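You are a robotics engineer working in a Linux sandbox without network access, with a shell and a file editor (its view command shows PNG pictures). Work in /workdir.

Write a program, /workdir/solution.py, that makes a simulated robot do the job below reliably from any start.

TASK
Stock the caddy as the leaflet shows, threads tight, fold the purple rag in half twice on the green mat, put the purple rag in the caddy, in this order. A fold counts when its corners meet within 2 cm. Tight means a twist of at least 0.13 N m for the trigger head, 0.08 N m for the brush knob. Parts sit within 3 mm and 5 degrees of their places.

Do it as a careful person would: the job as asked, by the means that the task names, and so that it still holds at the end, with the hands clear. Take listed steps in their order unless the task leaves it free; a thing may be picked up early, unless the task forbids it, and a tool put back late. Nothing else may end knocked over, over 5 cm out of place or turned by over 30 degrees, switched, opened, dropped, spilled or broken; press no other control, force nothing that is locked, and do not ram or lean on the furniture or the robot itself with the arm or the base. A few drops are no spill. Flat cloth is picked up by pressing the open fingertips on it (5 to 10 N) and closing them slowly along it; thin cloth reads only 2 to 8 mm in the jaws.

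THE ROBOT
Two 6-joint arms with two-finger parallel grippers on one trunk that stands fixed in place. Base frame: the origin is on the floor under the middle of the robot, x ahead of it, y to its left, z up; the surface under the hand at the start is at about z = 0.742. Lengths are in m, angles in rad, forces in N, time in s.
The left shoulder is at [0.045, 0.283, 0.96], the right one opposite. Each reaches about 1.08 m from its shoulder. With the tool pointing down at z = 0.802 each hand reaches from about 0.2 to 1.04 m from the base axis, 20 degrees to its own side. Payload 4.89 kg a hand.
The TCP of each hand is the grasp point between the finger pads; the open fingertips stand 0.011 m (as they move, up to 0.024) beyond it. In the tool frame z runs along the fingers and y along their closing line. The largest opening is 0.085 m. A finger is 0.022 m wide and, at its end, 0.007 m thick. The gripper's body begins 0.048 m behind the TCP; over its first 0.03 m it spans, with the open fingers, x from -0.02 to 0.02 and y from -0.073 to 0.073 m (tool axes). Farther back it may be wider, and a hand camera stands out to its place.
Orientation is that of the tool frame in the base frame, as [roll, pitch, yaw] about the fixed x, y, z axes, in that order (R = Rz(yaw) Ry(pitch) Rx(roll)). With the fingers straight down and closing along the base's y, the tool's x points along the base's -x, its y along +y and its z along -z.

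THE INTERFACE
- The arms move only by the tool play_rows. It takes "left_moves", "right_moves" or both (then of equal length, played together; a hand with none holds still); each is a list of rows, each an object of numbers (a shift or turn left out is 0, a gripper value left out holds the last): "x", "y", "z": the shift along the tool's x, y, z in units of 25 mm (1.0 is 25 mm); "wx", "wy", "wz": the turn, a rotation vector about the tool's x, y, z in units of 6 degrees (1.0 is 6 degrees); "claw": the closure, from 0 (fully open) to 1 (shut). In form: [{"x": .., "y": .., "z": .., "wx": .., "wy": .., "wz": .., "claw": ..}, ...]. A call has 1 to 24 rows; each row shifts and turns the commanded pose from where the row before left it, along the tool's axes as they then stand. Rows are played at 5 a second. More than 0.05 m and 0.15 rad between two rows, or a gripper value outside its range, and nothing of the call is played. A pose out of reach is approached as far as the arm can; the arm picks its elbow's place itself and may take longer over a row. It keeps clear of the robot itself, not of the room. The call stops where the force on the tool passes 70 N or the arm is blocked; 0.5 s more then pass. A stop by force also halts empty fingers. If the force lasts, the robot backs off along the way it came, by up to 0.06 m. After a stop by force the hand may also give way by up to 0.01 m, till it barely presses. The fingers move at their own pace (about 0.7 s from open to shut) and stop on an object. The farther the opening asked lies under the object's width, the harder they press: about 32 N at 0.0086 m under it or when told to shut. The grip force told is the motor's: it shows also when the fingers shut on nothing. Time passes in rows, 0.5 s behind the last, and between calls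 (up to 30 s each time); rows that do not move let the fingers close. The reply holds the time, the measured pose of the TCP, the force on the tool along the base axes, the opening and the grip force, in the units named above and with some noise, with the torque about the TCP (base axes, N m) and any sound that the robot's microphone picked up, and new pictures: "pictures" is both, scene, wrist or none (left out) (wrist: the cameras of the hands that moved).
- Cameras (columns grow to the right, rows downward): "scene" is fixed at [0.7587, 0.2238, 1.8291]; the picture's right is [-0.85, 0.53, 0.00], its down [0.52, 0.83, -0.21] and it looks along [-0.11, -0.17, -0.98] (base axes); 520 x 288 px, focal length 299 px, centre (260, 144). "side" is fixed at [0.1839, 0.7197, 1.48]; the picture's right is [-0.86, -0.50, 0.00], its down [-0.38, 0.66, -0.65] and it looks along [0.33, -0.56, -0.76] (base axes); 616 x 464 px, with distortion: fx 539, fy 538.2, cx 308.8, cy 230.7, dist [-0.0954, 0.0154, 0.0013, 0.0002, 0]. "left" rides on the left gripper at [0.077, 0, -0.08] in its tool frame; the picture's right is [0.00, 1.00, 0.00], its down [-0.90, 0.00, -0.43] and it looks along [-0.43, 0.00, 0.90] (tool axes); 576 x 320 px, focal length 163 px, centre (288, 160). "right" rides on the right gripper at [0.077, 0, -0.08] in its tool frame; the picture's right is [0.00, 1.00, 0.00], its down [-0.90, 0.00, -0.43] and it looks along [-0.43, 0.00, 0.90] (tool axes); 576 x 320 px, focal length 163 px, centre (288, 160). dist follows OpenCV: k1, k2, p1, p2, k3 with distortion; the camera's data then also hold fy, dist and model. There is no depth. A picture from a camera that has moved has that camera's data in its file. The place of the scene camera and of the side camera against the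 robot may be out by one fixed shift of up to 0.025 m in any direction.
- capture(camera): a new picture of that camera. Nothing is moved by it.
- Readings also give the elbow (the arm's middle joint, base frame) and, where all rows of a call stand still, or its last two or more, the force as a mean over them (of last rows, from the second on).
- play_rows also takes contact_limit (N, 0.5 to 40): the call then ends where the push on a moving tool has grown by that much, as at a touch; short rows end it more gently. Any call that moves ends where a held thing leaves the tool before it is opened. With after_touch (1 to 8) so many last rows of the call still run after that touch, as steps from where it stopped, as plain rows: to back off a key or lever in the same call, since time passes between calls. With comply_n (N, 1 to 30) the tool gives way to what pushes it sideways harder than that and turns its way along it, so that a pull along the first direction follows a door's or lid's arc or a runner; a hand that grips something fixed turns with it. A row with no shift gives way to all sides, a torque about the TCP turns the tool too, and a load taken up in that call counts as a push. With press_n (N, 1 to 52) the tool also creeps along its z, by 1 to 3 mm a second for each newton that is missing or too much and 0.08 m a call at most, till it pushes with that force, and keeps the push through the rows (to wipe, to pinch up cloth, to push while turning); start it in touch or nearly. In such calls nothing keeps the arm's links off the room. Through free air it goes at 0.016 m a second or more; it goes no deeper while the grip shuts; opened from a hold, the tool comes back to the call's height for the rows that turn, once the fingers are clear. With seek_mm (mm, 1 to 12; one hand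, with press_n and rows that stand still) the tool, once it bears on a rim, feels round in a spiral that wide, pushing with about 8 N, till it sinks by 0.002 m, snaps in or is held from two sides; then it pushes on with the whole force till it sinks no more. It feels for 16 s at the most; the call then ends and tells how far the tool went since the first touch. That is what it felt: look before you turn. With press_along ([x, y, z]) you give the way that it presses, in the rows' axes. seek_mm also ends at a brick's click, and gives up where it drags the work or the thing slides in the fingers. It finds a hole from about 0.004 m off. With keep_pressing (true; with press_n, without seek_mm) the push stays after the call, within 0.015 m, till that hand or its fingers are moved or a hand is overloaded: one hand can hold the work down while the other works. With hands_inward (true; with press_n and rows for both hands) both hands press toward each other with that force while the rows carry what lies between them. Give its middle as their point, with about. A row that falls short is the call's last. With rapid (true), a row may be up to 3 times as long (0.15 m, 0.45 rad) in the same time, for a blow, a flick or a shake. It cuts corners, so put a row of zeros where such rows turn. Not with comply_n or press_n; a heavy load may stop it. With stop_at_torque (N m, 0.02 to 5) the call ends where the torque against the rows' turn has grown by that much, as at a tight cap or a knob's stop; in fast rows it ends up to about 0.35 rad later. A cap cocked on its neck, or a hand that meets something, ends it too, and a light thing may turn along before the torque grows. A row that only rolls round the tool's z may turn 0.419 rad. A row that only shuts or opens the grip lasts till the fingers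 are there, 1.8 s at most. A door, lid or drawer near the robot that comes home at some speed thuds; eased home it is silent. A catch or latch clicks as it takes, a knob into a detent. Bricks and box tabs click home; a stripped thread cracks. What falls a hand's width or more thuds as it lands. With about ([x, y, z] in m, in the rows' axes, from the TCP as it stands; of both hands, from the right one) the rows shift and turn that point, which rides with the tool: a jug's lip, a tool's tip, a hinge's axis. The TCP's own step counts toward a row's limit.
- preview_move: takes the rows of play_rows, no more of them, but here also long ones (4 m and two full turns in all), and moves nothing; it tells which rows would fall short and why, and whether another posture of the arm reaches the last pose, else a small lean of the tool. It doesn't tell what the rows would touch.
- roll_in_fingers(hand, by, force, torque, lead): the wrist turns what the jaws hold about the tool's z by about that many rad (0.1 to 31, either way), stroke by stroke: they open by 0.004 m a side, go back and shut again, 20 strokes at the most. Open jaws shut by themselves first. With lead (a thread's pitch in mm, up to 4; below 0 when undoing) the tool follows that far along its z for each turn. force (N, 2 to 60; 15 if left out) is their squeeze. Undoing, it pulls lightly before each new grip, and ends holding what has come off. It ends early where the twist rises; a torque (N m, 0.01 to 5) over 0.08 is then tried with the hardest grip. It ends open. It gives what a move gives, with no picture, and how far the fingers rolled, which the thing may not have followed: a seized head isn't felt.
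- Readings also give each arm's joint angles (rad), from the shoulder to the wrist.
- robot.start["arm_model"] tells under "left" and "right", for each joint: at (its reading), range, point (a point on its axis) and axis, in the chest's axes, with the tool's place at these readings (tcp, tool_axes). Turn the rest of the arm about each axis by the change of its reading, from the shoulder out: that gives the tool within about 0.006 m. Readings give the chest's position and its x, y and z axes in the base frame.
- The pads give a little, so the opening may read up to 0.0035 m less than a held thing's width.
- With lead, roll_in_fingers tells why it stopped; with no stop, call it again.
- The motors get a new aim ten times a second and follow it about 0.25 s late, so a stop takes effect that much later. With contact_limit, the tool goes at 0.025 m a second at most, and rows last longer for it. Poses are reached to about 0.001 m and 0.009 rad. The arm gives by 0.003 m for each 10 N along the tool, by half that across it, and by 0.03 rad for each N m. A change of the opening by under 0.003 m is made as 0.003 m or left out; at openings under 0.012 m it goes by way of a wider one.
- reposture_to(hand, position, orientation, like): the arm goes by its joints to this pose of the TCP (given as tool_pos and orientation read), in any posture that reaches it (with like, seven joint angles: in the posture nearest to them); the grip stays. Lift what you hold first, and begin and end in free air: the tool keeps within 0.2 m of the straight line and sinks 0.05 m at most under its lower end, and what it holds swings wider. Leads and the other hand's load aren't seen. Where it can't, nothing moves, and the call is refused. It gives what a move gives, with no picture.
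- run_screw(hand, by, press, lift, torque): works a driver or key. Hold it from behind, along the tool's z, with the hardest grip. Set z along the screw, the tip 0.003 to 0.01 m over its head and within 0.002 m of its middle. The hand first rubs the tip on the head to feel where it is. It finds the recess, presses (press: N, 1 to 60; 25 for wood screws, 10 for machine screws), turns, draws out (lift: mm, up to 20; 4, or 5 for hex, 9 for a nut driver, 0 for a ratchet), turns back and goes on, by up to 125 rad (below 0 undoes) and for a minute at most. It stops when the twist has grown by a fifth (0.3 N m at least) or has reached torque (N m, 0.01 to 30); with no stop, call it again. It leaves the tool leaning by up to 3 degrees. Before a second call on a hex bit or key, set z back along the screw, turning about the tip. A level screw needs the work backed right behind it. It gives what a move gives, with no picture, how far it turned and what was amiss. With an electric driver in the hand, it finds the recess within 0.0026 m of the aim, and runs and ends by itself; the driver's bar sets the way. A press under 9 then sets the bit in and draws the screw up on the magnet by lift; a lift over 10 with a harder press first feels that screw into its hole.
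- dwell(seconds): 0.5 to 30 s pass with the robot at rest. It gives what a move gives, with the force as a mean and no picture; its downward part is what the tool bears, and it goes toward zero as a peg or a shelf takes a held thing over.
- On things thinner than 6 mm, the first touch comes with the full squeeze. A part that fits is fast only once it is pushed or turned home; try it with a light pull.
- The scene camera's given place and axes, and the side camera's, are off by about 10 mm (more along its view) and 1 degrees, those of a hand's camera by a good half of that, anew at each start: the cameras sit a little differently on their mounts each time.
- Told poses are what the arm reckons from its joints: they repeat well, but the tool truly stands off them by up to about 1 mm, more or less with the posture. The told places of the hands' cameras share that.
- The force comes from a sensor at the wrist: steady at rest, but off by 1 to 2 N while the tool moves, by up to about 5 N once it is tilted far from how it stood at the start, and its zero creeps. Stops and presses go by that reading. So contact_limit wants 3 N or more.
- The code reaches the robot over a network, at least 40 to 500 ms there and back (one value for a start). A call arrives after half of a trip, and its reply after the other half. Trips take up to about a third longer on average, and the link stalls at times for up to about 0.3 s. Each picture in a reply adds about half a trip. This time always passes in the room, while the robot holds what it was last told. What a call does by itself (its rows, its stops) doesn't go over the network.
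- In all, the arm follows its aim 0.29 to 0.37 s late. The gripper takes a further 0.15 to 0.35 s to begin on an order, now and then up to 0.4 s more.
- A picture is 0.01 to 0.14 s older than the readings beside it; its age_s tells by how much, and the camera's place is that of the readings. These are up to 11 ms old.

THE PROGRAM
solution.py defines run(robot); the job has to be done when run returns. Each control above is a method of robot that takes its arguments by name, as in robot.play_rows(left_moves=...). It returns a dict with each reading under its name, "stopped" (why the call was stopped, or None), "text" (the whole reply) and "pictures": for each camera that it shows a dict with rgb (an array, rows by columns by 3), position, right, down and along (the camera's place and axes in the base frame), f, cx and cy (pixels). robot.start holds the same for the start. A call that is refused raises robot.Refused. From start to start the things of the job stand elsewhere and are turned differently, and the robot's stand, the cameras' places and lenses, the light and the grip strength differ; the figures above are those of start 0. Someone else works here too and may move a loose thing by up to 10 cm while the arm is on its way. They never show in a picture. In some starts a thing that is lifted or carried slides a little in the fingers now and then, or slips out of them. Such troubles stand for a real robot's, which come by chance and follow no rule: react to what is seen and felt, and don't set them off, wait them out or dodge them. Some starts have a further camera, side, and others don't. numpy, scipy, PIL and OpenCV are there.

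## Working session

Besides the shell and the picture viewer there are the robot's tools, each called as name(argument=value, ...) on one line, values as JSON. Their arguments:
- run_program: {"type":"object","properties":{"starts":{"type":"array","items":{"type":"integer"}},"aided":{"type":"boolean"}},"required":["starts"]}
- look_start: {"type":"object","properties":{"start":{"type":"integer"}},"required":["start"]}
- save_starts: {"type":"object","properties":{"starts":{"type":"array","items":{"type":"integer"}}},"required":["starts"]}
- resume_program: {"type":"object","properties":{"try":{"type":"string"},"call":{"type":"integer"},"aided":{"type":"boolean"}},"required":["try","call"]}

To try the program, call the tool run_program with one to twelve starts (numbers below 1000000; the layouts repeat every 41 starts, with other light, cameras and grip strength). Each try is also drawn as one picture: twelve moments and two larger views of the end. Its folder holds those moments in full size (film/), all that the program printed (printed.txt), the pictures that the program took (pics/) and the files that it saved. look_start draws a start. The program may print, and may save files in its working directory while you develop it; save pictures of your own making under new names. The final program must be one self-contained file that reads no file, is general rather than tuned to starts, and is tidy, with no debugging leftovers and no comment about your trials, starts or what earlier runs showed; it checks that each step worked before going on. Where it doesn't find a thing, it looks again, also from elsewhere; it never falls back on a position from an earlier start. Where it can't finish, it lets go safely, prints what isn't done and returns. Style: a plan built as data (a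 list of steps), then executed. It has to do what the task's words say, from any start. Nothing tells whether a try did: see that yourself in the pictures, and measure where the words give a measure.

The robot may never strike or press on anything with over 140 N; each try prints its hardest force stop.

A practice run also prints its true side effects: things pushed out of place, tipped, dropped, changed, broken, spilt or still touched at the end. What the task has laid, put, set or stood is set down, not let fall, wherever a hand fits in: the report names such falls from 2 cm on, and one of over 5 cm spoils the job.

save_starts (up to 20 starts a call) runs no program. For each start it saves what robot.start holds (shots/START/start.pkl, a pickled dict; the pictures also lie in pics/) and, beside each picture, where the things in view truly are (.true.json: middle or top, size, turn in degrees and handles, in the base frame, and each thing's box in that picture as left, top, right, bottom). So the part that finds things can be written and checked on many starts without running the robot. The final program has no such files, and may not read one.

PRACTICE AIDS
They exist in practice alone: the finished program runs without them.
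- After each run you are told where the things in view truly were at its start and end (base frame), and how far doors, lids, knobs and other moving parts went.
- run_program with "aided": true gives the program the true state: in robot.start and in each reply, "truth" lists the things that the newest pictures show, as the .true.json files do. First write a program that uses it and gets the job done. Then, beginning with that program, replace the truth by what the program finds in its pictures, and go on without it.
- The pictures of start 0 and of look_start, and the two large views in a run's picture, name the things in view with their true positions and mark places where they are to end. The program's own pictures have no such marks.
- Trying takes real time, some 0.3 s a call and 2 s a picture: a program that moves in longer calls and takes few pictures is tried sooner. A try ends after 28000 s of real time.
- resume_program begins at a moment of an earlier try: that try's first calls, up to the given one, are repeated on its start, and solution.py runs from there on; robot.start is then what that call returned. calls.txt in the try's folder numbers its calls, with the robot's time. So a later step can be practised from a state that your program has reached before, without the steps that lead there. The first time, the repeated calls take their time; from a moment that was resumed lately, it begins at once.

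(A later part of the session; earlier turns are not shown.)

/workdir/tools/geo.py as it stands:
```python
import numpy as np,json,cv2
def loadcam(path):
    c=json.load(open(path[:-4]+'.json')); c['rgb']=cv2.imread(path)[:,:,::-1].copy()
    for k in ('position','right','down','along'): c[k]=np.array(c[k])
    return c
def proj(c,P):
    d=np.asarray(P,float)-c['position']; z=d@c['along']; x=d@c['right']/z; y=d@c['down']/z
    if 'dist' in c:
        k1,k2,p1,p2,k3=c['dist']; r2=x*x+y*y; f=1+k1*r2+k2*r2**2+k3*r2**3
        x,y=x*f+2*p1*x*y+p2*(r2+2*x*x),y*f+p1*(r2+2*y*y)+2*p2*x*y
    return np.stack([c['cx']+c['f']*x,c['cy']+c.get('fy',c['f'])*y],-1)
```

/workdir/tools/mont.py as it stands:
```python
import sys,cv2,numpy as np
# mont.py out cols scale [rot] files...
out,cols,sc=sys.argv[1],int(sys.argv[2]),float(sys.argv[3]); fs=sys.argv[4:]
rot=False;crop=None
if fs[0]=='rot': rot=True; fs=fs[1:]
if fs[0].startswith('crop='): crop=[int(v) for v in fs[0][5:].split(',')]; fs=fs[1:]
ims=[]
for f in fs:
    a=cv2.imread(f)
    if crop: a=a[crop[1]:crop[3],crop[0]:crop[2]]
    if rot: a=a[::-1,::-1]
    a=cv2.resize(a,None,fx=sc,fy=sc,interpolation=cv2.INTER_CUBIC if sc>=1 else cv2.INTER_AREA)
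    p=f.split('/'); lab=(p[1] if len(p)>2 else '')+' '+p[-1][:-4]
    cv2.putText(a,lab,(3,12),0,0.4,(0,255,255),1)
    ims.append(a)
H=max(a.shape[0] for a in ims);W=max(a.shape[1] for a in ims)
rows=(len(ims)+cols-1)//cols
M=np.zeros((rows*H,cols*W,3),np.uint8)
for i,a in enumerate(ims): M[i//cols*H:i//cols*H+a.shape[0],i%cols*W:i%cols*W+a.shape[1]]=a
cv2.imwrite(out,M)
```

```bash
cd /workdir && cat src/40_vision.py
```

```text
# ---------------------------------------------------------------- pictures

CAMERA = Pose([0.077, 0, -0.0806], np.array([[0, 1, 0], [-0.9028, 0, -0.43], [-0.43, 0, 0.9028]]).T)
MAT_TINT = np.array([-0.29, -0.11])
# Tints are log(red / green) and log(blue / green), less those of the mat in the same picture.
TINTS = {
    "mat": [(0, 0), (-0.05, -0.02), (0.05, 0.02)],
    "grey": [(0.26, 0.13), (0.26, 0.08), (0.22, 0.16), (0.2, 0.09)],
    "beige": [(0.33, -0.02), (0.32, 0.03)],
    "blue": [(-0.1, 0.4), (-0.3, 0.45), (-0.55, 0.5), (-0.05, 0.3)],
    "purple": [(0.44, 0.41), (0.35, 0.26), (0.55, 0.6)],
    "wood": [(0.44, -0.2), (0.52, -0.28), (0.5, -0.45), (0.4, -0.12)],
    "amber": [(0.71, -0.34), (0.68, -0.22), (0.62, -0.3)],
    "orange": [(0.92, -0.73), (0.85, -0.5), (1.1, -0.7), (0.9, -1.1)],
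    "red": [(1.14, 0.0), (0.85, 0.08), (1.5, 0.0), (1.15, -0.2)],
    "green": [(-0.5, -0.18), (-0.25, -0.12), (-0.9, -0.25)],
}
COLOURS = [*TINTS, "dark"]


def tint_table():
    steps = (np.arange(256) - 128) / 64
    grid = np.stack(np.meshgrid(steps, steps, indexing="ij"), -1)
    gaps = [np.min([np.linalg.norm(grid - tint, axis=-1) for tint in tints], axis=0) for tints in TINTS.values()]
    return np.argmin(gaps, axis=0).astype(np.uint8)


TINT_TABLE = tint_table()


def sample(image, uv):
    """The image's values at these pixel places."""
    flat = np.asarray(uv, np.float32).reshape(-1, 2)
    rows = np.resize(flat, (-(-len(flat) // 1024), 1024, 2))
    values = cv2.remap(image, rows, None, cv2.INTER_LINEAR, borderMode=cv2.BORDER_REPLICATE)
    return values.reshape(-1, *image.shape[2:])[:len(flat)].reshape(*uv.shape[:-1], *image.shape[2:])


def gripper_shape(opening):
    """The gripper and the wrist in the tool frame: fingers, their links, palm, camera, wrist."""
    half, tip = opening / 2 / MM, finger_reach(opening) / MM
    solids = []
    for sign in (-1, 1):
        def cut(width, inner, outer, z):
            return oblong(width, outer - inner, z, (0, sign * (inner + outer) / 2))
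        solids += [Solid(cut(22, half, half + 7, tip), cut(22, half, half + 9, tip - 20), cut(24, half, half + 14, tip - 38)),
                   Solid(cut(28, half + 1, half + 17, tip - 38), cut(38, half + 2, half + 30, tip - 56),
                         cut(40, 2, min(73, half + 48), -66), cut(40, 0, min(66, half + 50), -92))]
    return Shape(*solids, block(42, 76, -80, -48), rod(84, -200, -78), block(62, 44, -112, -72, (66, 0)),
                 block(44, 44, -100, -66, (80, 0)), rod(100, -300, -200))


class View:
    """A picture with its camera, and the colour name of each pixel."""

    def __init__(self, picture, arm=None):
        self.arm, self.focal = arm, picture["f"]
        self.centre = np.array([picture["cx"], picture["cy"]]) - 0.5
        axes = np.array([picture[name] for name in ("right", "down", "along")]).T
        self.told = Pose(picture["position"], Rotation.from_matrix(axes).as_matrix())
        rgb = np.asarray(picture["rgb"], np.float32)
        self.size = np.array(rgb.shape[1::-1])
        self.name_colours(rgb)
        self.image = cv2.GaussianBlur(rgb, (0, 0), 0.6) / self.brightness
        self.tool, self.opening = (arm.pose, arm.opening) if arm else (None, None)
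        self.blind = None

    def name_colours(self, rgb):
        logs = np.log(cv2.GaussianBlur(rgb, (0, 0), 0.8) + 4)
        tint, light = logs[..., ::2] - logs[..., 1:2], logs.mean(-1)
        cast, level = self.arm.cast if self.arm else (MAT_TINT, 4.5)
        for radius in (0.13, 0.08, 0.05):
            near = (np.linalg.norm(tint - cast, axis=-1) < radius) & (light > 3.7)
            if near.mean() > 0.02:
                cast, level = np.median(tint[near], axis=0), np.median(light[near])
        if self.arm:
            self.arm.cast = cast, level
        self.tint, self.light, self.brightness = tint - cast, light - level, math.exp(level)
        index = np.clip(self.tint * 64 + 128.5, 0, 255).astype(int)
        self.labels = TINT_TABLE[index[..., 0], index[..., 1]]
        dull = np.isin(self.labels, [COLOURS.index(name) for name in ("grey", "beige", "purple")])
        self.labels[dull & (self.light < -0.25) & (self.tint[..., 1] < 0.3)] = COLOURS.index("dark")

    @property
    def pose(self):
        return self.told @ self.arm.mount if self.arm else self.told

    def project(self, points):
        local = self.pose.local(points)
        return self.centre + self.focal * local[..., :2] / np.maximum(local[..., 2:], 1e-3)

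    def rays(self, uv):
        flat = (np.asarray(uv, float) - self.centre) / self.focal
        return unit(np.concatenate([flat, np.ones_like(flat[..., :1])], -1) @ self.pose.R.T)

    def on_plane(self, uv, z):
        rays, eye = self.rays(uv), self.pose.p
        return eye + rays * ((z - eye[2]) / np.minimum(rays[..., 2], -1e-3))[..., None]

    def mask(self, *colours):
        return np.isin(self.labels, [COLOURS.index(name) for name in colours])

    def silhouette(self, shape, pose, grow=0):
        mask = np.zeros(self.size[::-1], np.uint8)
        for solid in shape.solids:
            points = pose(solid.vertices)
            ahead = self.pose.local(points)[:, 2] > 0.01
            if ahead.sum() > 2:
                outline = np.clip(self.project(points[ahead]), -2000, 2000)
                cv2.fillConvexPoly(mask, cv2.convexHull((outline * 16).astype(np.int32)), 1, shift=4)
        return cv2.dilate(mask, np.ones((2 * grow + 1,) * 2, np.uint8)) > 0

    def sees(self, uv):
        """Whether these pixels lie in the picture and clear of the hand's own fingers."""
        if self.blind is None:
            self.blind = np.zeros(self.size[::-1], bool)
            if self.arm:
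                self.blind = self.silhouette(Shape(*gripper_shape(self.opening).solids[:5]), self.tool, 6)
        inside = ((uv > 2) & (uv < self.size - 3)).all(-1)
        pixel = np.clip(uv + 0.5, 0, self.size - 1).astype(int)
        return inside & ~self.blind[pixel[..., 1], pixel[..., 0]]

    def labels_at(self, points):
        """The colour numbers under these points; -1 where the picture doesn't show them."""
        uv = self.project(points)
        pixel = np.clip(uv + 0.5, 0, self.size - 1).astype(int)
        return np.where(self.sees(uv), self.labels[pixel[..., 1], pixel[..., 0]].astype(np.int8), -1)


# ---------------------------------------------------------------- fitting shapes to pictures

ON_TABLE = (0.05, 0.05, 0.0005, 0.001, 0.001, 1.0)
ANY_WAY = (0.05, 0.05, 0.05, 0.5, 0.5, 0.5)
MOUNT_PLAY = np.array([0.006, 0.006, 0.006, 0.01, 0.01, 0.01])
EDGE_STRENGTH = 0.035


class Sighting:
    """A shape at a pose, and how far a fit may shift and turn it along the given axes."""

    def __init__(self, shape, pose, play=ON_TABLE, axes=None):
        self.shape, self.pose, self.guess = shape, pose, pose
        self.play, self.axes = np.array(play), np.eye(3) if axes is None else axes
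        self.score = 0.0

    @property
    def middle(self):
        return self.pose(self.shape.middle)

    def drift(self):
        """The shift and turn since the first guess, along the axes of its play."""
        shift = self.middle - self.guess(self.shape.middle)
        return np.r_[shift @ self.axes, turn_vector(self.pose.R @ self.guess.R.T) @ self.axes]

    def nudge(self, step):
        self.pose = self.pose.turned(turn(self.axes @ step[3:]), self.middle).shifted(self.axes @ step[:3])


def edge_samples(view, sighting, others=(), outline_only=False):
    """Points on the shape's visible edges, their pixels, and the outward directions across them."""
    shape, pose, eye = sighting.shape, sighting.pose, view.pose.p
    index, outline = shape.edges_from(pose.local(eye))
    index = index[outline] if outline_only else index
    points = pose(shape.points[index])
    uv = view.project(points)
    keep = view.sees(uv)
    for other in others:
        if other is not sighting and keep.any():
            keep[keep] = ~other.shape.hides(other.pose.local(eye), other.pose.local(points[keep]))
    index, points, uv = index[keep], points[keep], uv[keep]
    along = unit(view.project(points + MM * shape.along[index] @ pose.R.T) - uv)
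    across = np.c_[-along[:, 1], along[:, 0]]
    outward = view.project(points + MM * (shape.face_a[index] + shape.face_b[index]) @ pose.R.T) - uv
    return points, uv, across * np.where((outward * across).sum(1) < 0, -1, 1)[:, None]


def find_edges(view, uv, across, reach, colours=None):
    """For each pixel, the offset across to the likeliest edge within reach, and its weight.

    With colours, the edge is where those colours end; else it is any step in the picture.
    """
    offsets = np.arange(-reach - 1.5, reach + 1.6, 0.5)
    spots = uv[:, None] + offsets[:, None] * across[:, None]
    along = np.c_[across[:, 1], -across[:, 0]][:, None]
    image = cv2.GaussianBlur(view.mask(*colours).astype(np.float32), (0, 0), 1.0) if colours else view.image
    profile = sum(sample(image, spots + side * along) for side in (-1, 0, 1)) / 3
    slope = profile[:, :-2] - profile[:, 2:]
    strength = np.maximum(slope, 0) * 0.3 if colours else np.linalg.norm(slope, axis=-1)
    before, here, after = strength[:, :-2], strength[:, 1:-1], strength[:, 2:]
    offsets = offsets[2:-2]
    firm = here / (here + EDGE_STRENGTH * 2)
    merit = np.where((here >= before) & (here > after), firm * np.exp(-0.7 * (offsets / reach) ** 2), 0)
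    rows, best = np.arange(len(uv)), merit.argmax(1)
    a, b, c = before[rows, best], here[rows, best], after[rows, best]
    offset = offsets[best] + 0.25 * np.clip((c - a) / np.maximum(2 * b - a - c, 1e-9), -1, 1)
    return offset, np.where(merit[rows, best] > 0, b ** 2 / (b ** 2 + EDGE_STRENGTH ** 2), 0)


def fit(views, sightings, reaches=(3, 2, 1.5, 1.5), by_colour=False, arms=(), others=()):
    """Move the sightings, and the camera mounts of these arms, till the shapes' edges meet those in the views."""
    first = {item: 6 * i for i, item in enumerate([*sightings, *arms])}
    for reach in reaches:
        blocks, offsets, weights = [], [], []
        for sighting in sightings:
            colours = {name for solid in sighting.shape.solids for name in solid.colours} if by_colour else None
            hits = []
            for view in views:
                points, uv, across = edge_samples(view, sighting, [*sightings, *others], by_colour)
                if not len(points):
                    continue
                offset, weight = find_edges(view, uv, across, reach, colours)
                local = view.pose.local(points)
                slope = np.c_[across, -(across * local[:, :2]).sum(1) / local[:, 2]] * view.focal / local[:, 2:]
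                world = slope @ view.pose.R.T
                rows = np.zeros((len(points), 6 * len(first)))
                rows[:, first[sighting]:][:, :6] = np.c_[world @ sighting.axes, np.cross(points - sighting.middle, world) @ sighting.axes]
                if view.arm in arms:
                    rows[:, first[view.arm]:][:, :6] = -np.c_[slope, np.cross(local, slope)]
                blocks.append(rows), offsets.append(offset), weights.append(weight)
                hits.append(weight * np.exp(-(offset / 0.9) ** 2))
            sighting.seen = sum(map(len, hits))
            sighting.score = float(np.concatenate(hits).mean()) if hits else 0.0
        if not blocks:
            return
        jacobian, offset, weight = np.vstack(blocks), np.concatenate(offsets), np.concatenate(weights)
        firmness = 1.0 / np.concatenate([s.play for s in sightings] + [MOUNT_PLAY] * len(arms)) ** 2
        drift = np.concatenate([s.drift() for s in sightings] + [np.r_[a.mount.p, turn_vector(a.mount.R)] for a in arms])
        step = np.zeros(len(drift))
        for scale in (reach, reach / 2, reach / 3):
            trust = weight / (1 + ((offset - jacobian @ step) / scale) ** 2) / reach ** 2
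            step = np.linalg.solve(jacobian.T @ (jacobian * trust[:, None]) + np.diag(firmness),
                                   jacobian.T @ (trust * offset) - firmness * drift)
        for sighting in sightings:
            sighting.nudge(step[first[sighting]:][:6])
        for arm in arms:
            part = step[first[arm]:][:6]
            arm.mount = arm.mount @ Pose(part[:3], turn(part[3:]))
```

```bash
cd /workdir && cat dev/aid.py dev/e5.py && cat tools/load.py && ls runs/009_start13 runs/009_start13/pics && cat runs/009_start13/printed.txt | head -100
```

```text
import pickle,time
np.set_printoptions(precision=4,suppress=True,linewidth=200)
class X:
    def __init__(s,robot):
        s.robot=robot; s.b=Body(robot); s.T={}; s.note(robot.start); s.t0=time.time(); s.log=[]
    def note(s,r):
        for t in r.get('truth',[]): s.T[t['name']+('_top' if 'top' in t else '')]=t
    def snap(s,a,tag=''):
        r=s.robot.capture(camera=a.side); s.note(r)
        s.log.append(dict(tag=tag,side=a.side,pic=r['pictures'][a.side],p=a.pose.p,R=a.pose.R,w=a.opening))
    def save(s): pickle.dump(dict(log=s.log,truth=list(s.T.values())),open('log.pkl','wb'))
    def pose(s,n):
        t=s.T[n]; return Pose([*t['centre'][:2],t['foot_top_z'][0]],yawed(math.radians(t['yaw'])))
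    def pr(s,a,tag):
        r=s.b.readings; ex=[l for l in r['text'].split('\n') if not l.startswith(('left','right','chest','clock','stopped'))]
        print(tag,a.pose.p,'yaw%.0f'%np.degrees(wrap(a.pose.yaw-np.pi)),'F',a.force,'Mz',a.reading('moment')[2],'w',a.opening,a.reading('grip_force'),(r['stopped'] or '')[:14],'t',r['clock'],*ex)
    def show(s,n):
        t=s.T[n]; c=s.pose('caddy'); print('   ',n,c.local(t['centre'])*1000,t['foot_top_z'],'yaw',t['yaw']-s.T['caddy']['yaw'],'tilt',t['tilt'],'| caddy',s.T['caddy']['centre'],s.T['caddy']['yaw'])
    def over(s,a,P,z=1.0): a.move(a.pose.at_height(max(z,a.pose.p[2])),P.at_height(z))
    def down(s,a,dist,lim=6):
        n=math.ceil(dist/0.004); return a.play([{'z':dist/n/0.025}]*n,contact_limit=lim)
    def pick(s,a,n,tipz,w,yaw,off=(0,0,0),sq=None):
        P=s.pose(n); G=Pose(P(off)+UP*(tipz+finger_reach(w)),fingers_down(yaw))
        a.set_opening(min(0.085,w+0.022)); s.over(a,G); a.move(G.raised(0.05)); s.snap(a,'pre '+n); a.move(G)
        a.set_opening(0 if sq is None else w-sq); s.pr(a,'grip '+n)
        a.move(G.at_height(1.0)); s.snap(a,'held '+n); s.pr(a,' lifted')
        return tipz+finger_reach(w)
def run(robot):
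    x=X(robot); b=x.b; L,R=b.arms
    try:
        L.move(Pose([0.4,0.55,1.05],fingers_down()))
        C=x.pose('caddy'); cy=C.yaw
        def near(y,want,per): return want+wrap(y-want,per)
        def put(a,n,h,xy,z0,z1,yaw,lim=6):
            G=Pose(x.pose('caddy')([*xy,z0])+UP*h,fingers_down(yaw))
            x.over(a,G,max(1.0,G.p[2]+0.04)); a.move(G.raised(0.012)); x.snap(a,'over '+n); x.pr(a,' over'); x.show(n)
            x.down(a,0.012+z0-z1+0.008,lim); x.pr(a,' down; base z %.4f'%(a.pose.p[2]-h-0.742))
        def leave(a,n,w):
            a.set_opening(w+0.016); a.shift(UP*0.08); x.snap(a,'left '+n); x.show(n)
        n='square bottle'; h=x.pick(R,n,0.068,0.05,near(x.pose(n).yaw,0,np.pi/2))
        put(R,n,h,(-0.066,0.1012),0.0425,0.005,near(cy,0.5,np.pi/2)); leave(R,n,0.05)
        R.move(R.pose.at_height(1.05),Pose([0.45,-0.4,1.05],fingers_down()))
        n='dip tube'; h=x.pick(L,n,0.1215,0.025,0)
        put(L,n,h,(-0.066,0.1012),0.133,0.013,0); leave(L,n,0.025)
        n='trigger head'; P=x.pose(n); h=x.pick(L,n,0.047,0.017,near(P.yaw,0,np.pi),off=(0.0195,0,0))
        put(L,n,h,(-0.066,0.1012),0.141,0.115,2.2)
        for i in range(10):
            ok=L.play([{'wz':1.25}]*4,press_n=5,stop_at_torque=0.17); x.pr(L,' turn; base z %.4f'%(L.pose.p[2]-h-0.742))
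            if not ok: break
        x.snap(L,'turned'); x.show(n)
    finally: x.save()
import sys,glob,pickle,os,time
os.chdir('/workdir')
for f in sorted(glob.glob('src/*.py')): exec(compile(open(f).read(),f,'exec'))
np.set_printoptions(precision=4,suppress=True,linewidth=200)
sys.path.insert(0,'tools')
from geo import loadcam
class FakeArm:
    def __init__(s,side): s.side=side; s.mount=Pose(); s.cast=(MAT_TINT,4.5); s.pose=None; s.opening=0.085
def views_from_pics(run,arms=None):
    arms=arms or {h:FakeArm(h) for h in SIDES}; out=[]
    for f in sorted(glob.glob(f'{run}/pics/*.png')):
        h=f[:-4].split('_')[-1]
        if h not in arms: continue
        c=loadcam(f); a=arms[h]
        a.pose=Pose(c['position'],np.array([c['right'],c['down'],c['along']]).T)@CAMERA.inverse()
        v=View(c,a); v.tag=os.path.basename(f)[:-4]; v.rgb=c['rgb']; out.append(v)
    return arms,out
def views_from_log(run):
    d=pickle.load(open(f'{run}/log.pkl','rb')); arms={h:FakeArm(h) for h in SIDES}; out=[]
    for e in d['log']:
        a=arms[e['side']]; a.pose=Pose(e['p'],e['R']); a.opening=e['w']
        v=View(e['pic'],a); v.tag=e['tag']; v.rgb=e['pic']['rgb']; out.append(v)
    T={t['name']+('_top' if 'top' in t else ''):t for t in d['truth']}
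    return arms,out,T
PAL=dict(mat=(40,90,50),grey=(160,160,160),beige=(220,210,170),blue=(40,90,220),purple=(170,60,220),wood=(130,90,30),amber=(255,190,90),orange=(255,100,0),red=(220,0,40),green=(0,255,80),dark=(20,20,20))
def labelimg(v): return np.array([PAL[c] for c in COLOURS],np.uint8)[v.labels]
def overlay(v,sightings,centre=None,half=60,sc=4,labels=False,base=None):
    im=base if base is not None else labelimg(v) if labels else v.rgb
    c=v.project(centre) if centre is not None else v.centre
    hw,hh=(half,half) if np.isscalar(half) else half
    M=np.array([[sc,0,sc*(hw-c[0])],[0,sc,sc*(hh-c[1])]],float)
    o=cv2.warpAffine(im,M,(int(2*hw*sc),int(2*hh*sc)),flags=cv2.INTER_CUBIC)
    for s in sightings:
        _,uv,_=edge_samples(v,s,sightings)
        for u in uv@M[:,:2].T+M[:,2]: cv2.circle(o,tuple((u*8).round().astype(int).tolist()),6,(255,255,0),-1,cv2.LINE_AA,3)
    return o
def save(ims,cols,name='a'):
    H=max(a.shape[0] for a in ims);W=max(a.shape[1] for a in ims); rows=(len(ims)+cols-1)//cols
    M=np.zeros((rows*H,cols*W,3),np.uint8)
    for i,a in enumerate(ims): M[i//cols*H:i//cols*H+a.shape[0],i%cols*W:i%cols*W+a.shape[1]]=a
    cv2.imwrite(f'view/{name}.png',M[:,:,::-1])
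def truthpose(t,shape):
    return Pose([t['centre'][0],t['centre'][1],t['foot_top_z'][0]],yawed(math.radians(t['yaw'])))
runs/009_start13:
calls.txt
film
film.png
log.pkl
pics
printed.txt
solution.py

runs/009_start13/pics:
000_left.json
000_left.png
000_right.json
000_right.png
000_scene.json
000_scene.png
000_side.json
000_side.png
006_right.json
006_right.png
011_right.json
011_right.png
015_right.json
015_right.png
020_right.json
020_right.png
026_left.json
026_left.png
031_left.json
031_left.png
035_left.json
035_left.png
042_left.json
042_left.png
047_left.json
047_left.png
052_left.json
052_left.png
057_left.json
057_left.png
072_left.json
072_left.png
grip square bottle [ 0.6527 -0.1544  0.8317] yaw-16 F [ 0.  -0.2  3.1] Mz 0.0 w 0.0474 36.4  t 11.1
 lifted [ 0.6532 -0.1524  0.9986] yaw-16 F [ 0.1 -0.1 -0.6] Mz -0.01 w 0.0466 36.1  t 12.8
 over [0.5569 0.1556 0.8851] yaw6 F [ 0.6 -0.2  0.1] Mz 0.01 w 0.0466 36.3  t 17.2
    square bottle [-66.7525 101.5337 117.    ] [0.795, 0.924] yaw 269.0 tilt 0 | caddy [0.481, 0.249, 0.766] -174.0
 down; base z 0.0063 [0.5573 0.1556 0.8368] yaw6 F [ 0.4 -0.4  1.6] Mz 0.01 w 0.0466 36.4 stopped in row t 21.3
    square bottle [-66.7525 101.5337  69.    ] [0.747, 0.875] yaw 270.0 tilt 0 | caddy [0.481, 0.249, 0.766] -174.0
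grip dip tube [0.4502 0.4502 0.8954] yaw-0 F [-0.2 -0.2  1.2] Mz 0.0 w 0.0233 36.7  t 36.5
 lifted [0.4495 0.4496 1.    ] yaw-0 F [-0.6 -0.2  0.3] Mz -0.02 w 0.0233 37.0  t 38.0
 over [0.5581 0.1558 1.0325] yaw-0 F [0.2 0.2 0. ] Mz 0.01 w 0.0233 37.0  t 42.2
    dip tube [-66.857  100.5392 209.    ] [0.887, 1.015] yaw 84.0 tilt 0 | caddy [0.481, 0.249, 0.766] -174.0
 down; base z 0.0126 [0.5582 0.1558 0.8998] yaw-0 F [-0.3 -0.5  0.3] Mz 0.0 w 0.0233 36.9 stopped in row t 51.1
    dip tube [-66.857  100.5392  77.    ] [0.755, 0.883] yaw 84.0 tilt 0 | caddy [0.481, 0.249, 0.766] -174.0
grip trigger head [0.6552 0.294  0.8134] yaw-67 F [-0.4 -0.7 -0.2] Mz 0.0 w 0.0 30.4  t 63.9
 lifted [0.655  0.2938 0.9996] yaw-67 F [-0.8 -0.4  0.4] Mz -0.02 w 0.0 29.7  t 65.8
 over [0.5576 0.1551 0.9664] yaw126 F [-0.4  0.1  0.6] Mz 0.01 w 0.0 29.7  t 74.1
    trigger head [-183.1533   46.3989   33.    ] [0.738, 0.812] yaw 150.0 tilt 174 | caddy [0.481, 0.249, 0.766] -174.0
 down; base z 0.1074 [0.5576 0.1554 0.9207] yaw126 F [-0.3 -0.6  0. ] Mz -0.01 w 0.0 30.0  t 77.7
 turn; base z 0.1005 [0.5576 0.1549 0.9138] yaw96 F [ 0.3 -0.2  0.4] Mz 0.01 w 0.0 30.1  t 79.3
 turn; base z 0.0933 [0.5578 0.1552 0.9066] yaw66 F [-0.4 -0.2  0.2] Mz 0.02 w 0.0 29.3  t 81.0
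 turn; base z 0.0923 [0.5577 0.155  0.9056] yaw36 F [-1.  -0.3  5.7] Mz 0.03 w 0.0 27.2  t 82.8
 turn; base z 0.0922 [0.5575 0.1555 0.9055] yaw6 F [-1.1 -0.5  7.2] Mz 0.0 w 0.0 27.0  t 84.4
 turn; base z 0.0918 [0.5574 0.1554 0.9051] yaw-24 F [-1.6 -0.3  7.2] Mz 0.03 w 0.0 26.7  t 86.1
 turn; base z 0.0919 [0.5573 0.1554 0.9052] yaw-54 F [-1.   0.1  6.1] Mz 0.02 w 0.0 26.6  t 87.8
 turn; base z 0.0920 [0.5575 0.1555 0.9053] yaw-84 F [-1.   0.1  6.4] Mz 0.03 w 0.0 27.2  t 89.4
 turn; base z 0.0922 [0.5577 0.1553 0.9055] yaw-114 F [-0.3  0.1  4.9] Mz 0.02 w 0.0 27.3  t 91.1
 turn; base z 0.0920 [0.5579 0.1553 0.9053] yaw-144 F [-0.5 -0.1  6.9] Mz 0.02 w 0.0 27.1  t 92.7
 turn; base z 0.0921 [0.5576 0.1555 0.9054] yaw-174 F [-0.1 -1.   5.1] Mz 0.01 w 0.0 27.0  t 94.4
    trigger head [-183.1533   46.3989   33.    ] [0.738, 0.812] yaw 150.0 tilt 174 | caddy [0.481, 0.249, 0.766] -174.0
```

```bash
cd /workdir && python3 tools/mont.py view/a.png 2 1.4 runs/009_start13/pics/042_left.png runs/009_start13/pics/047_left.png runs/009_start13/pics/052_left.png runs/009_start13/pics/057_left.png; cat runs/009_start13/calls.txt | cut -c1-220 | sed -n 40,58p; python3 - <<'E'
import json,glob
for t in json.load(open(glob.glob('/workdir/shots/13/pics/*scene.true.json')[0])):
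    if t['name'] in('trigger head','roller handle'): print(t)
E
```

```text
40 65.8 s play_rows
41 66.0 s capture
42 71.8 s play_rows
43 73.0 s play_rows
44 74.1 s play_rows
45 74.3 s capture
46 77.7 s play_rows
47 79.3 s play_rows
48 81.0 s play_rows
49 82.8 s play_rows
50 84.4 s play_rows
51 86.1 s play_rows
52 87.8 s play_rows
53 89.4 s play_rows
54 91.1 s play_rows
55 92.7 s play_rows
56 94.4 s play_rows
57 94.6 s captureTraceback (most recent call last):
  File "<stdin>", line 3, in <module>
TypeError: string indices must be integers, not 'str'
```

View /workdir/view/a.png

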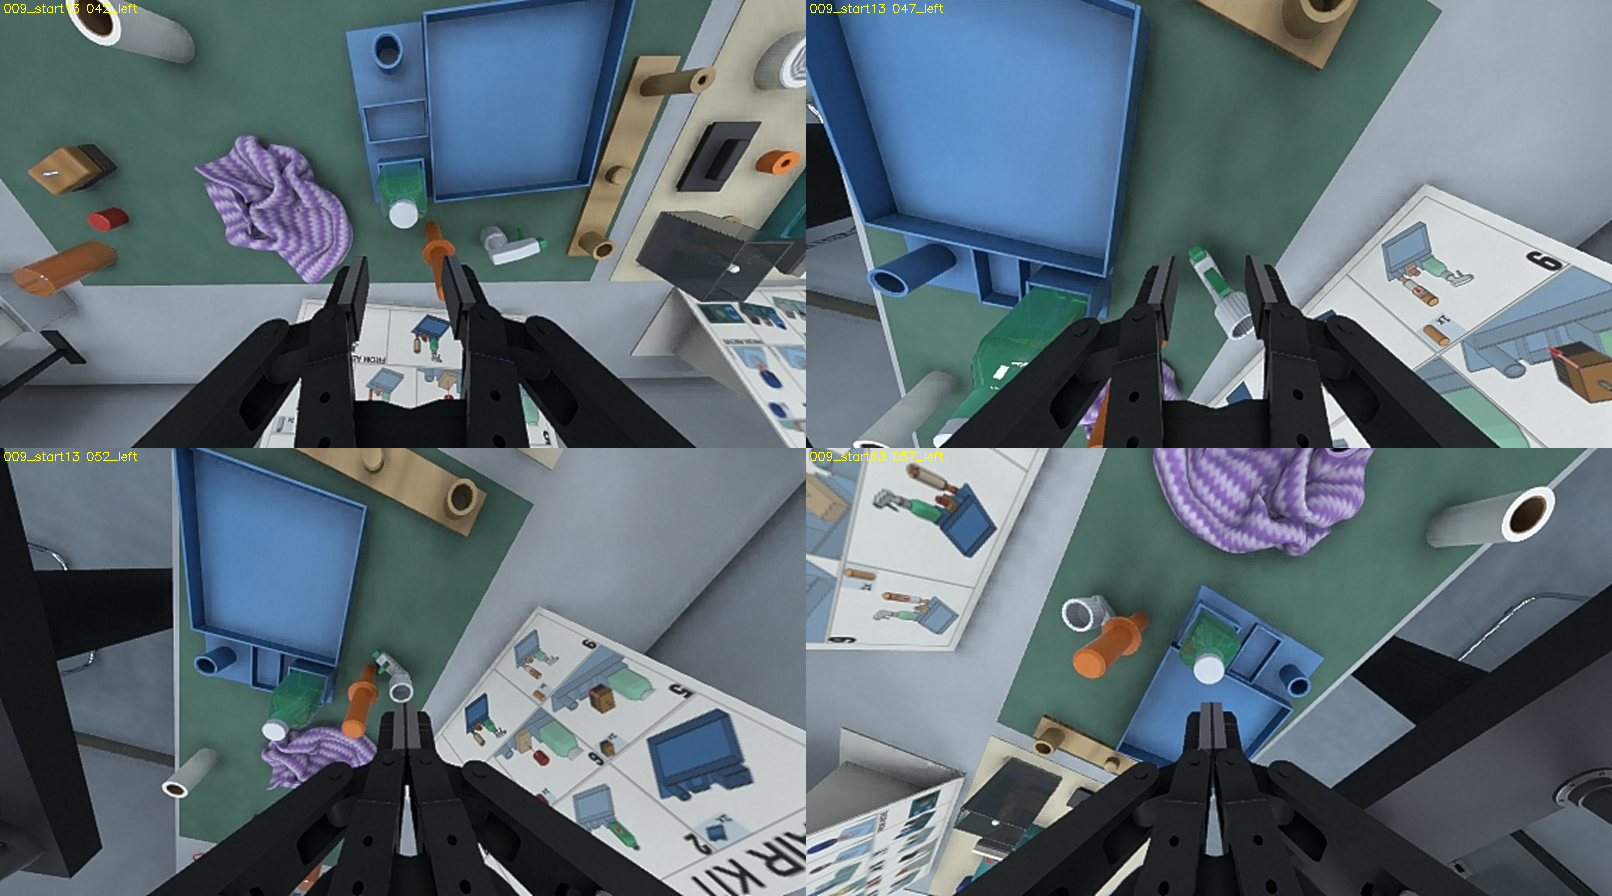

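```bash
cd /workdir && cat tools/table.py; python3 tools/table.py | head -50; python3 - <<'E'
import json,glob
d=json.load(open(glob.glob('/workdir/shots/13/pics/*scene.true.json')[0]))
print(d.keys())
for k,v in d.items():
    if isinstance(v,list):
        for t in v:
            if t['name'] in('trigger head','roller handle'): print(t)
    else: print(k,v)
E
python3 tools/mont.py view/a.png 2 4 crop=300,120,450,240 runs/009_start13/pics/035_left.png runs/009_start13/pics/042_left.png; ls runs/009_start13/film
```

```text
import json,glob,pickle,os,sys
def things(s):
    th={}
    for f in glob.glob(f'shots/{s}/pics/*.true.json'):
        for t in json.load(open(f))['things']:
            k=t['name']+('_top' if 'top' in t else '')
            th[k]=t
    return th
if __name__=='__main__':
  for s in range(41):
    th=things(s)
    def f(k,z=False):
        if k not in th: return '   ?   '
        t=th[k];c=t.get('centre',t.get('top'))
        return f"{c[0]:.2f},{c[1]:+.2f}"+(f",{c[2]:.3f}" if z else '')+(f" T{t['tilt']}" if t.get('tilt') else '')
    print(s,'mat',f('green mat_top'),'cad',f('caddy'),int(th['caddy']['yaw']),'| tube',f('dip tube',1),'| hnd',f('roller handle',1),'| trg',f('trigger head',1),int(th['trigger head']['yaw']),'|',[ (k,th[k]['tilt']) for k in ['square bottle','seat brush','lint roll','roll cover','brush knob'] if k in th and th[k]['tilt']], th['purple rag']['lies_open'])
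0 mat 0.60,+0.04 cad 0.56,+0.23 -97 | tube 0.50,+0.45,0.814 | hnd 0.63,+0.39,0.818 | trg 0.78,+0.41,0.775 27 | [] 0.37
1 mat 0.65,-0.01 cad 0.68,+0.21 111 | tube 0.55,+0.40,0.814 | hnd 0.84,+0.43,0.818 | trg 0.69,+0.47,0.756 T83 161 | [] 0.37
2 mat 0.60,-0.01 cad 0.60,+0.21 -94 | tube 0.50,+0.40,0.814 | hnd 0.66,+0.39,0.826 | trg 0.81,+0.40,0.756 T102 77 | [] 0.4
3 mat 0.60,-0.01 cad 0.57,+0.21 -4 | tube 0.50,+0.40,0.814 | hnd 0.79,+0.40,0.818 | trg 0.73,+0.20,0.775 -10 | [('lint roll', 5)] 0.37
4 mat 0.65,-0.06 cad 0.61,+0.15 -8 | tube 0.55,+0.35,0.814 | hnd 0.79,+0.20,0.818 | trg 0.62,+0.41,0.755 T98 21 | [] 0.37
5 mat 0.75,-0.11 cad 0.69,+0.04 -90 | tube 0.65,+0.30,0.814 | hnd 0.85,+0.20,0.818 | trg 0.74,+0.30,0.783 0 | [] 0.37
6 mat 0.70,-0.01 cad 0.69,+0.23 -90 | tube 0.60,+0.40,0.814 | hnd 0.73,+0.38,0.826 | trg 0.51,+0.40,0.775 66 | [] 0.41
7 mat 0.60,-0.01 cad 0.58,+0.23 -90 | tube 0.50,+0.40,0.814 | hnd 0.64,+0.07,0.818 | trg 0.83,+0.36,0.755 T100 -89 | [] 0.38
8 mat 0.60,-0.06 cad 0.58,+0.18 -90 | tube 0.50,+0.35,0.814 | hnd 0.79,+0.28,0.818 | trg 0.56,+0.41,0.778 T88 99 | [] 0.43
9 mat 0.75,-0.01 cad 0.73,+0.23 -90 | tube 0.65,+0.40,0.814 | hnd 0.71,+0.38,0.826 | trg 0.92,+0.35,0.775 -93 | [] 0.37
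10 mat 0.60,+0.09 cad 0.58,+0.34 -90 | tube 0.50,+0.50,0.814 | hnd 0.76,+0.50,0.818 | trg 0.61,+0.56,0.756 T87 25 | [] 0.4
11 mat 0.70,-0.06 cad 0.68,+0.19 89 | tube 0.60,+0.35,0.814 | hnd 0.88,+0.23,0.818 | trg 0.96,+0.30,0.755 T100 47 | [] 0.42
12 mat 0.55,-0.01 cad 0.59,+0.23 -75 | tube 0.45,+0.40,0.814 | hnd 0.60,+0.51,0.765 T86 | trg 0.74,+0.43,0.775 118 | [] 0.42
13 mat 0.55,+0.04 cad 0.48,+0.25 -174 | tube 0.45,+0.45,0.814 | hnd 0.64,+0.20,0.818 | trg 0.65,+0.31,0.775 -67 | [] 0.37
14 mat 0.55,-0.01 cad 0.51,+0.21 -102 | tube 0.45,+0.40,0.814 | hnd 0.74,+0.30,0.818 | trg 0.72,+0.42,0.775 84 | [] 0.45
15 mat 0.65,-0.01 cad 0.62,+0.19 -68 | tube 0.55,+0.40,0.814 | hnd 0.84,+0.42,0.818 | trg 0.84,+0.25,0.775 -98 | [] 0.37
16 mat 0.75,-0.06 cad 0.73,+0.18 -90 | tube 0.65,+0.35,0.814 | hnd 0.94,+0.04,0.818 | trg 0.94,+0.28,0.775 122 | [] 0.41
17 mat 0.65,-0.01 cad 0.68,+0.14 -88 | tube 0.55,+0.40,0.814 | hnd 0.80,+0.31,0.818 | trg 0.55,+0.31,0.775 -41 | [] 0.37
18 mat 0.55,+0.04 cad 0.52,+0.26 114 | tube 0.45,+0.45,0.814 | hnd 0.81,+0.21,0.795 T51 | trg 0.52,+0.47,0.783 -178 | [] 0.37
19 mat 0.75,-0.01 cad 0.72,+0.21 176 | tube 0.65,+0.40,0.814 | hnd 0.87,+0.26,0.818 | trg 0.89,+0.07,0.775 5 | [] 0.37
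20 mat 0.65,+0.04 cad 0.69,+0.22 -87 | tube 0.55,+0.45,0.814 | hnd 0.72,+0.52,0.812 T31 | trg 0.62,+0.52,0.756 T98 -173 | [] 0.37
21 mat 0.70,-0.06 cad 0.77,+0.18 -97 | tube 0.60,+0.35,0.814 | hnd 0.78,+0.42,0.811 T28 | trg 0.63,+0.42,0.757 T100 65 | [] 0.37
22 mat 0.65,+0.09 cad 0.68,+0.30 -114 | tube 0.55,+0.50,0.814 | hnd 0.95,+0.57,0.760 T96 | trg 0.73,+0.56,0.755 T98 177 | [] 0.41
23 mat 0.70,-0.06 cad 0.68,+0.16 -105 | tube 0.60,+0.35,0.814 | hnd 0.89,+0.20,0.818 | trg 0.77,+0.36,0.783 -77 | [('seat brush', 3)] 0.37
24 mat 0.65,-0.01 cad 0.64,+0.23 -90 | tube 0.55,+0.40,0.814 | hnd 0.61,+0.02,0.818 | trg 0.48,+0.41,0.775 -84 | [] 0.42
25 mat 0.70,-0.01 cad 0.72,+0.21 -167 | tube 0.60,+0.40,0.814 | hnd 0.95,+0.13,0.796 T50 | trg 0.67,+0.46,0.755 T88 114 | [] 0.42
26 mat 0.65,-0.11 cad 0.64,+0.14 -90 | tube 0.55,+0.30,0.814 | hnd 0.48,+0.30,0.818 | trg 0.61,-0.06,0.775 145 | [] 0.37
27 mat 0.65,-0.01 cad 0.58,+0.19 175 | tube 0.55,+0.40,0.814 | hnd 0.81,+0.23,0.818 | trg 0.88,+0.32,0.756 T101 -18 | [] 0.37
28 mat 0.70,+0.09 cad 0.69,+0.34 -90 | tube 0.60,+0.50,0.814 | hnd 0.89,+0.39,0.818 | trg 0.86,+0.53,0.775 -41 | [] 0.41
29 mat 0.65,-0.01 cad 0.64,+0.23 -90 | tube 0.55,+0.40,0.814 | hnd 0.83,+0.34,0.818 | trg 0.73,+0.39,0.783 -92 | [] 0.44
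30 mat 0.60,+0.09 cad 0.62,+0.31 -174 | tube 0.50,+0.50,0.814 | hnd 0.67,+0.52,0.826 | trg 0.82,+0.54,0.769 T28 -170 | [] 0.46
31 mat 0.65,-0.06 cad 0.64,+0.18 -90 | tube 0.55,+0.35,0.814 | hnd 0.83,+0.15,0.818 | trg 0.85,+0.25,0.775 T5 38 | [] 0.42
32 mat 0.70,+0.04 cad 0.73,+0.27 -69 | tube 0.60,+0.45,0.814 | hnd 0.55,+0.46,0.818 | trg 0.77,+0.49,0.773 T12 58 | [] 0.37
33 mat 0.70,-0.11 cad 0.73,+0.10 -108 | tube 0.60,+0.30,0.814 | hnd 0.88,+0.32,0.818 | trg 0.72,+0.30,0.784 T1 -4 | [] 0.43
34 mat 0.60,-0.01 cad 0.70,+0.20 11 | tube 0.50,+0.40,0.814 | hnd 0.58,+0.41,0.826 | trg 0.78,+0.42,0.775 -134 | [] 0.37
35 mat 0.60,+0.04 cad 0.58,+0.26 79 | tube 0.50,+0.45,0.814 | hnd 0.80,+0.20,0.818 | trg 0.81,+0.45,0.756 T103 -98 | [] 0.37
36 mat 0.65,-0.01 cad 0.69,+0.20 107 | tube 0.55,+0.40,0.814 | hnd 0.76,+0.44,0.818 | trg 0.65,+0.49,0.761 T84 -10 | [] 0.4
37 mat 0.60,-0.06 cad 0.56,+0.14 1 | tube 0.50,+0.35,0.814 | hnd 0.72,+0.10,0.818 | trg 0.64,+0.42,0.762 T93 -6 | [] 0.37
38 mat 0.60,-0.06 cad 0.59,+0.14 -65 | tube 0.50,+0.35,0.814 | hnd 0.77,+0.38,0.818 | trg 0.57,+0.43,0.761 T84 -13 | [] 0.41
39 mat 0.60,-0.01 cad 0.58,+0.23 -90 | tube 0.50,+0.40,0.814 | hnd 0.63,+0.09,0.818 | trg 0.62,+0.43,0.775 101 | [] 0.42
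40 mat 0.60,+0.09 cad 0.58,+0.34 -90 | tube 0.50,+0.50,0.814 | hnd 0.69,+0.57,0.811 T29 | trg 0.80,+0.39,0.775 T5 -60 | [] 0.37
dict_keys(['time_s', 'things'])
time_s 0.0
{'name': 'roller handle', 'centre': [0.637, 0.2, 0.818], 'size': [0.04, 0.04, 0.152], 'yaw': -11.0, 'tilt': 0, 'foot_top_z': [0.742, 0.894], 'box': [296, 160, 308, 170]}
{'name': 'trigger head', 'centre': [0.648, 0.312, 0.775], 'size': [0.073, 0.034, 0.066], 'yaw': -67.0, 'tilt': 0, 'foot_top_z': [0.742, 0.808], 'box': [316, 146, 333, 162]}
00_0s.png
01_11s.png
02_17s.png
03_29s.png
04_35s.png
05_48s.png
06_54s.png
07_66s.png
08_72s.png
09_83s.png
10_89s.png
11_95s.png
```

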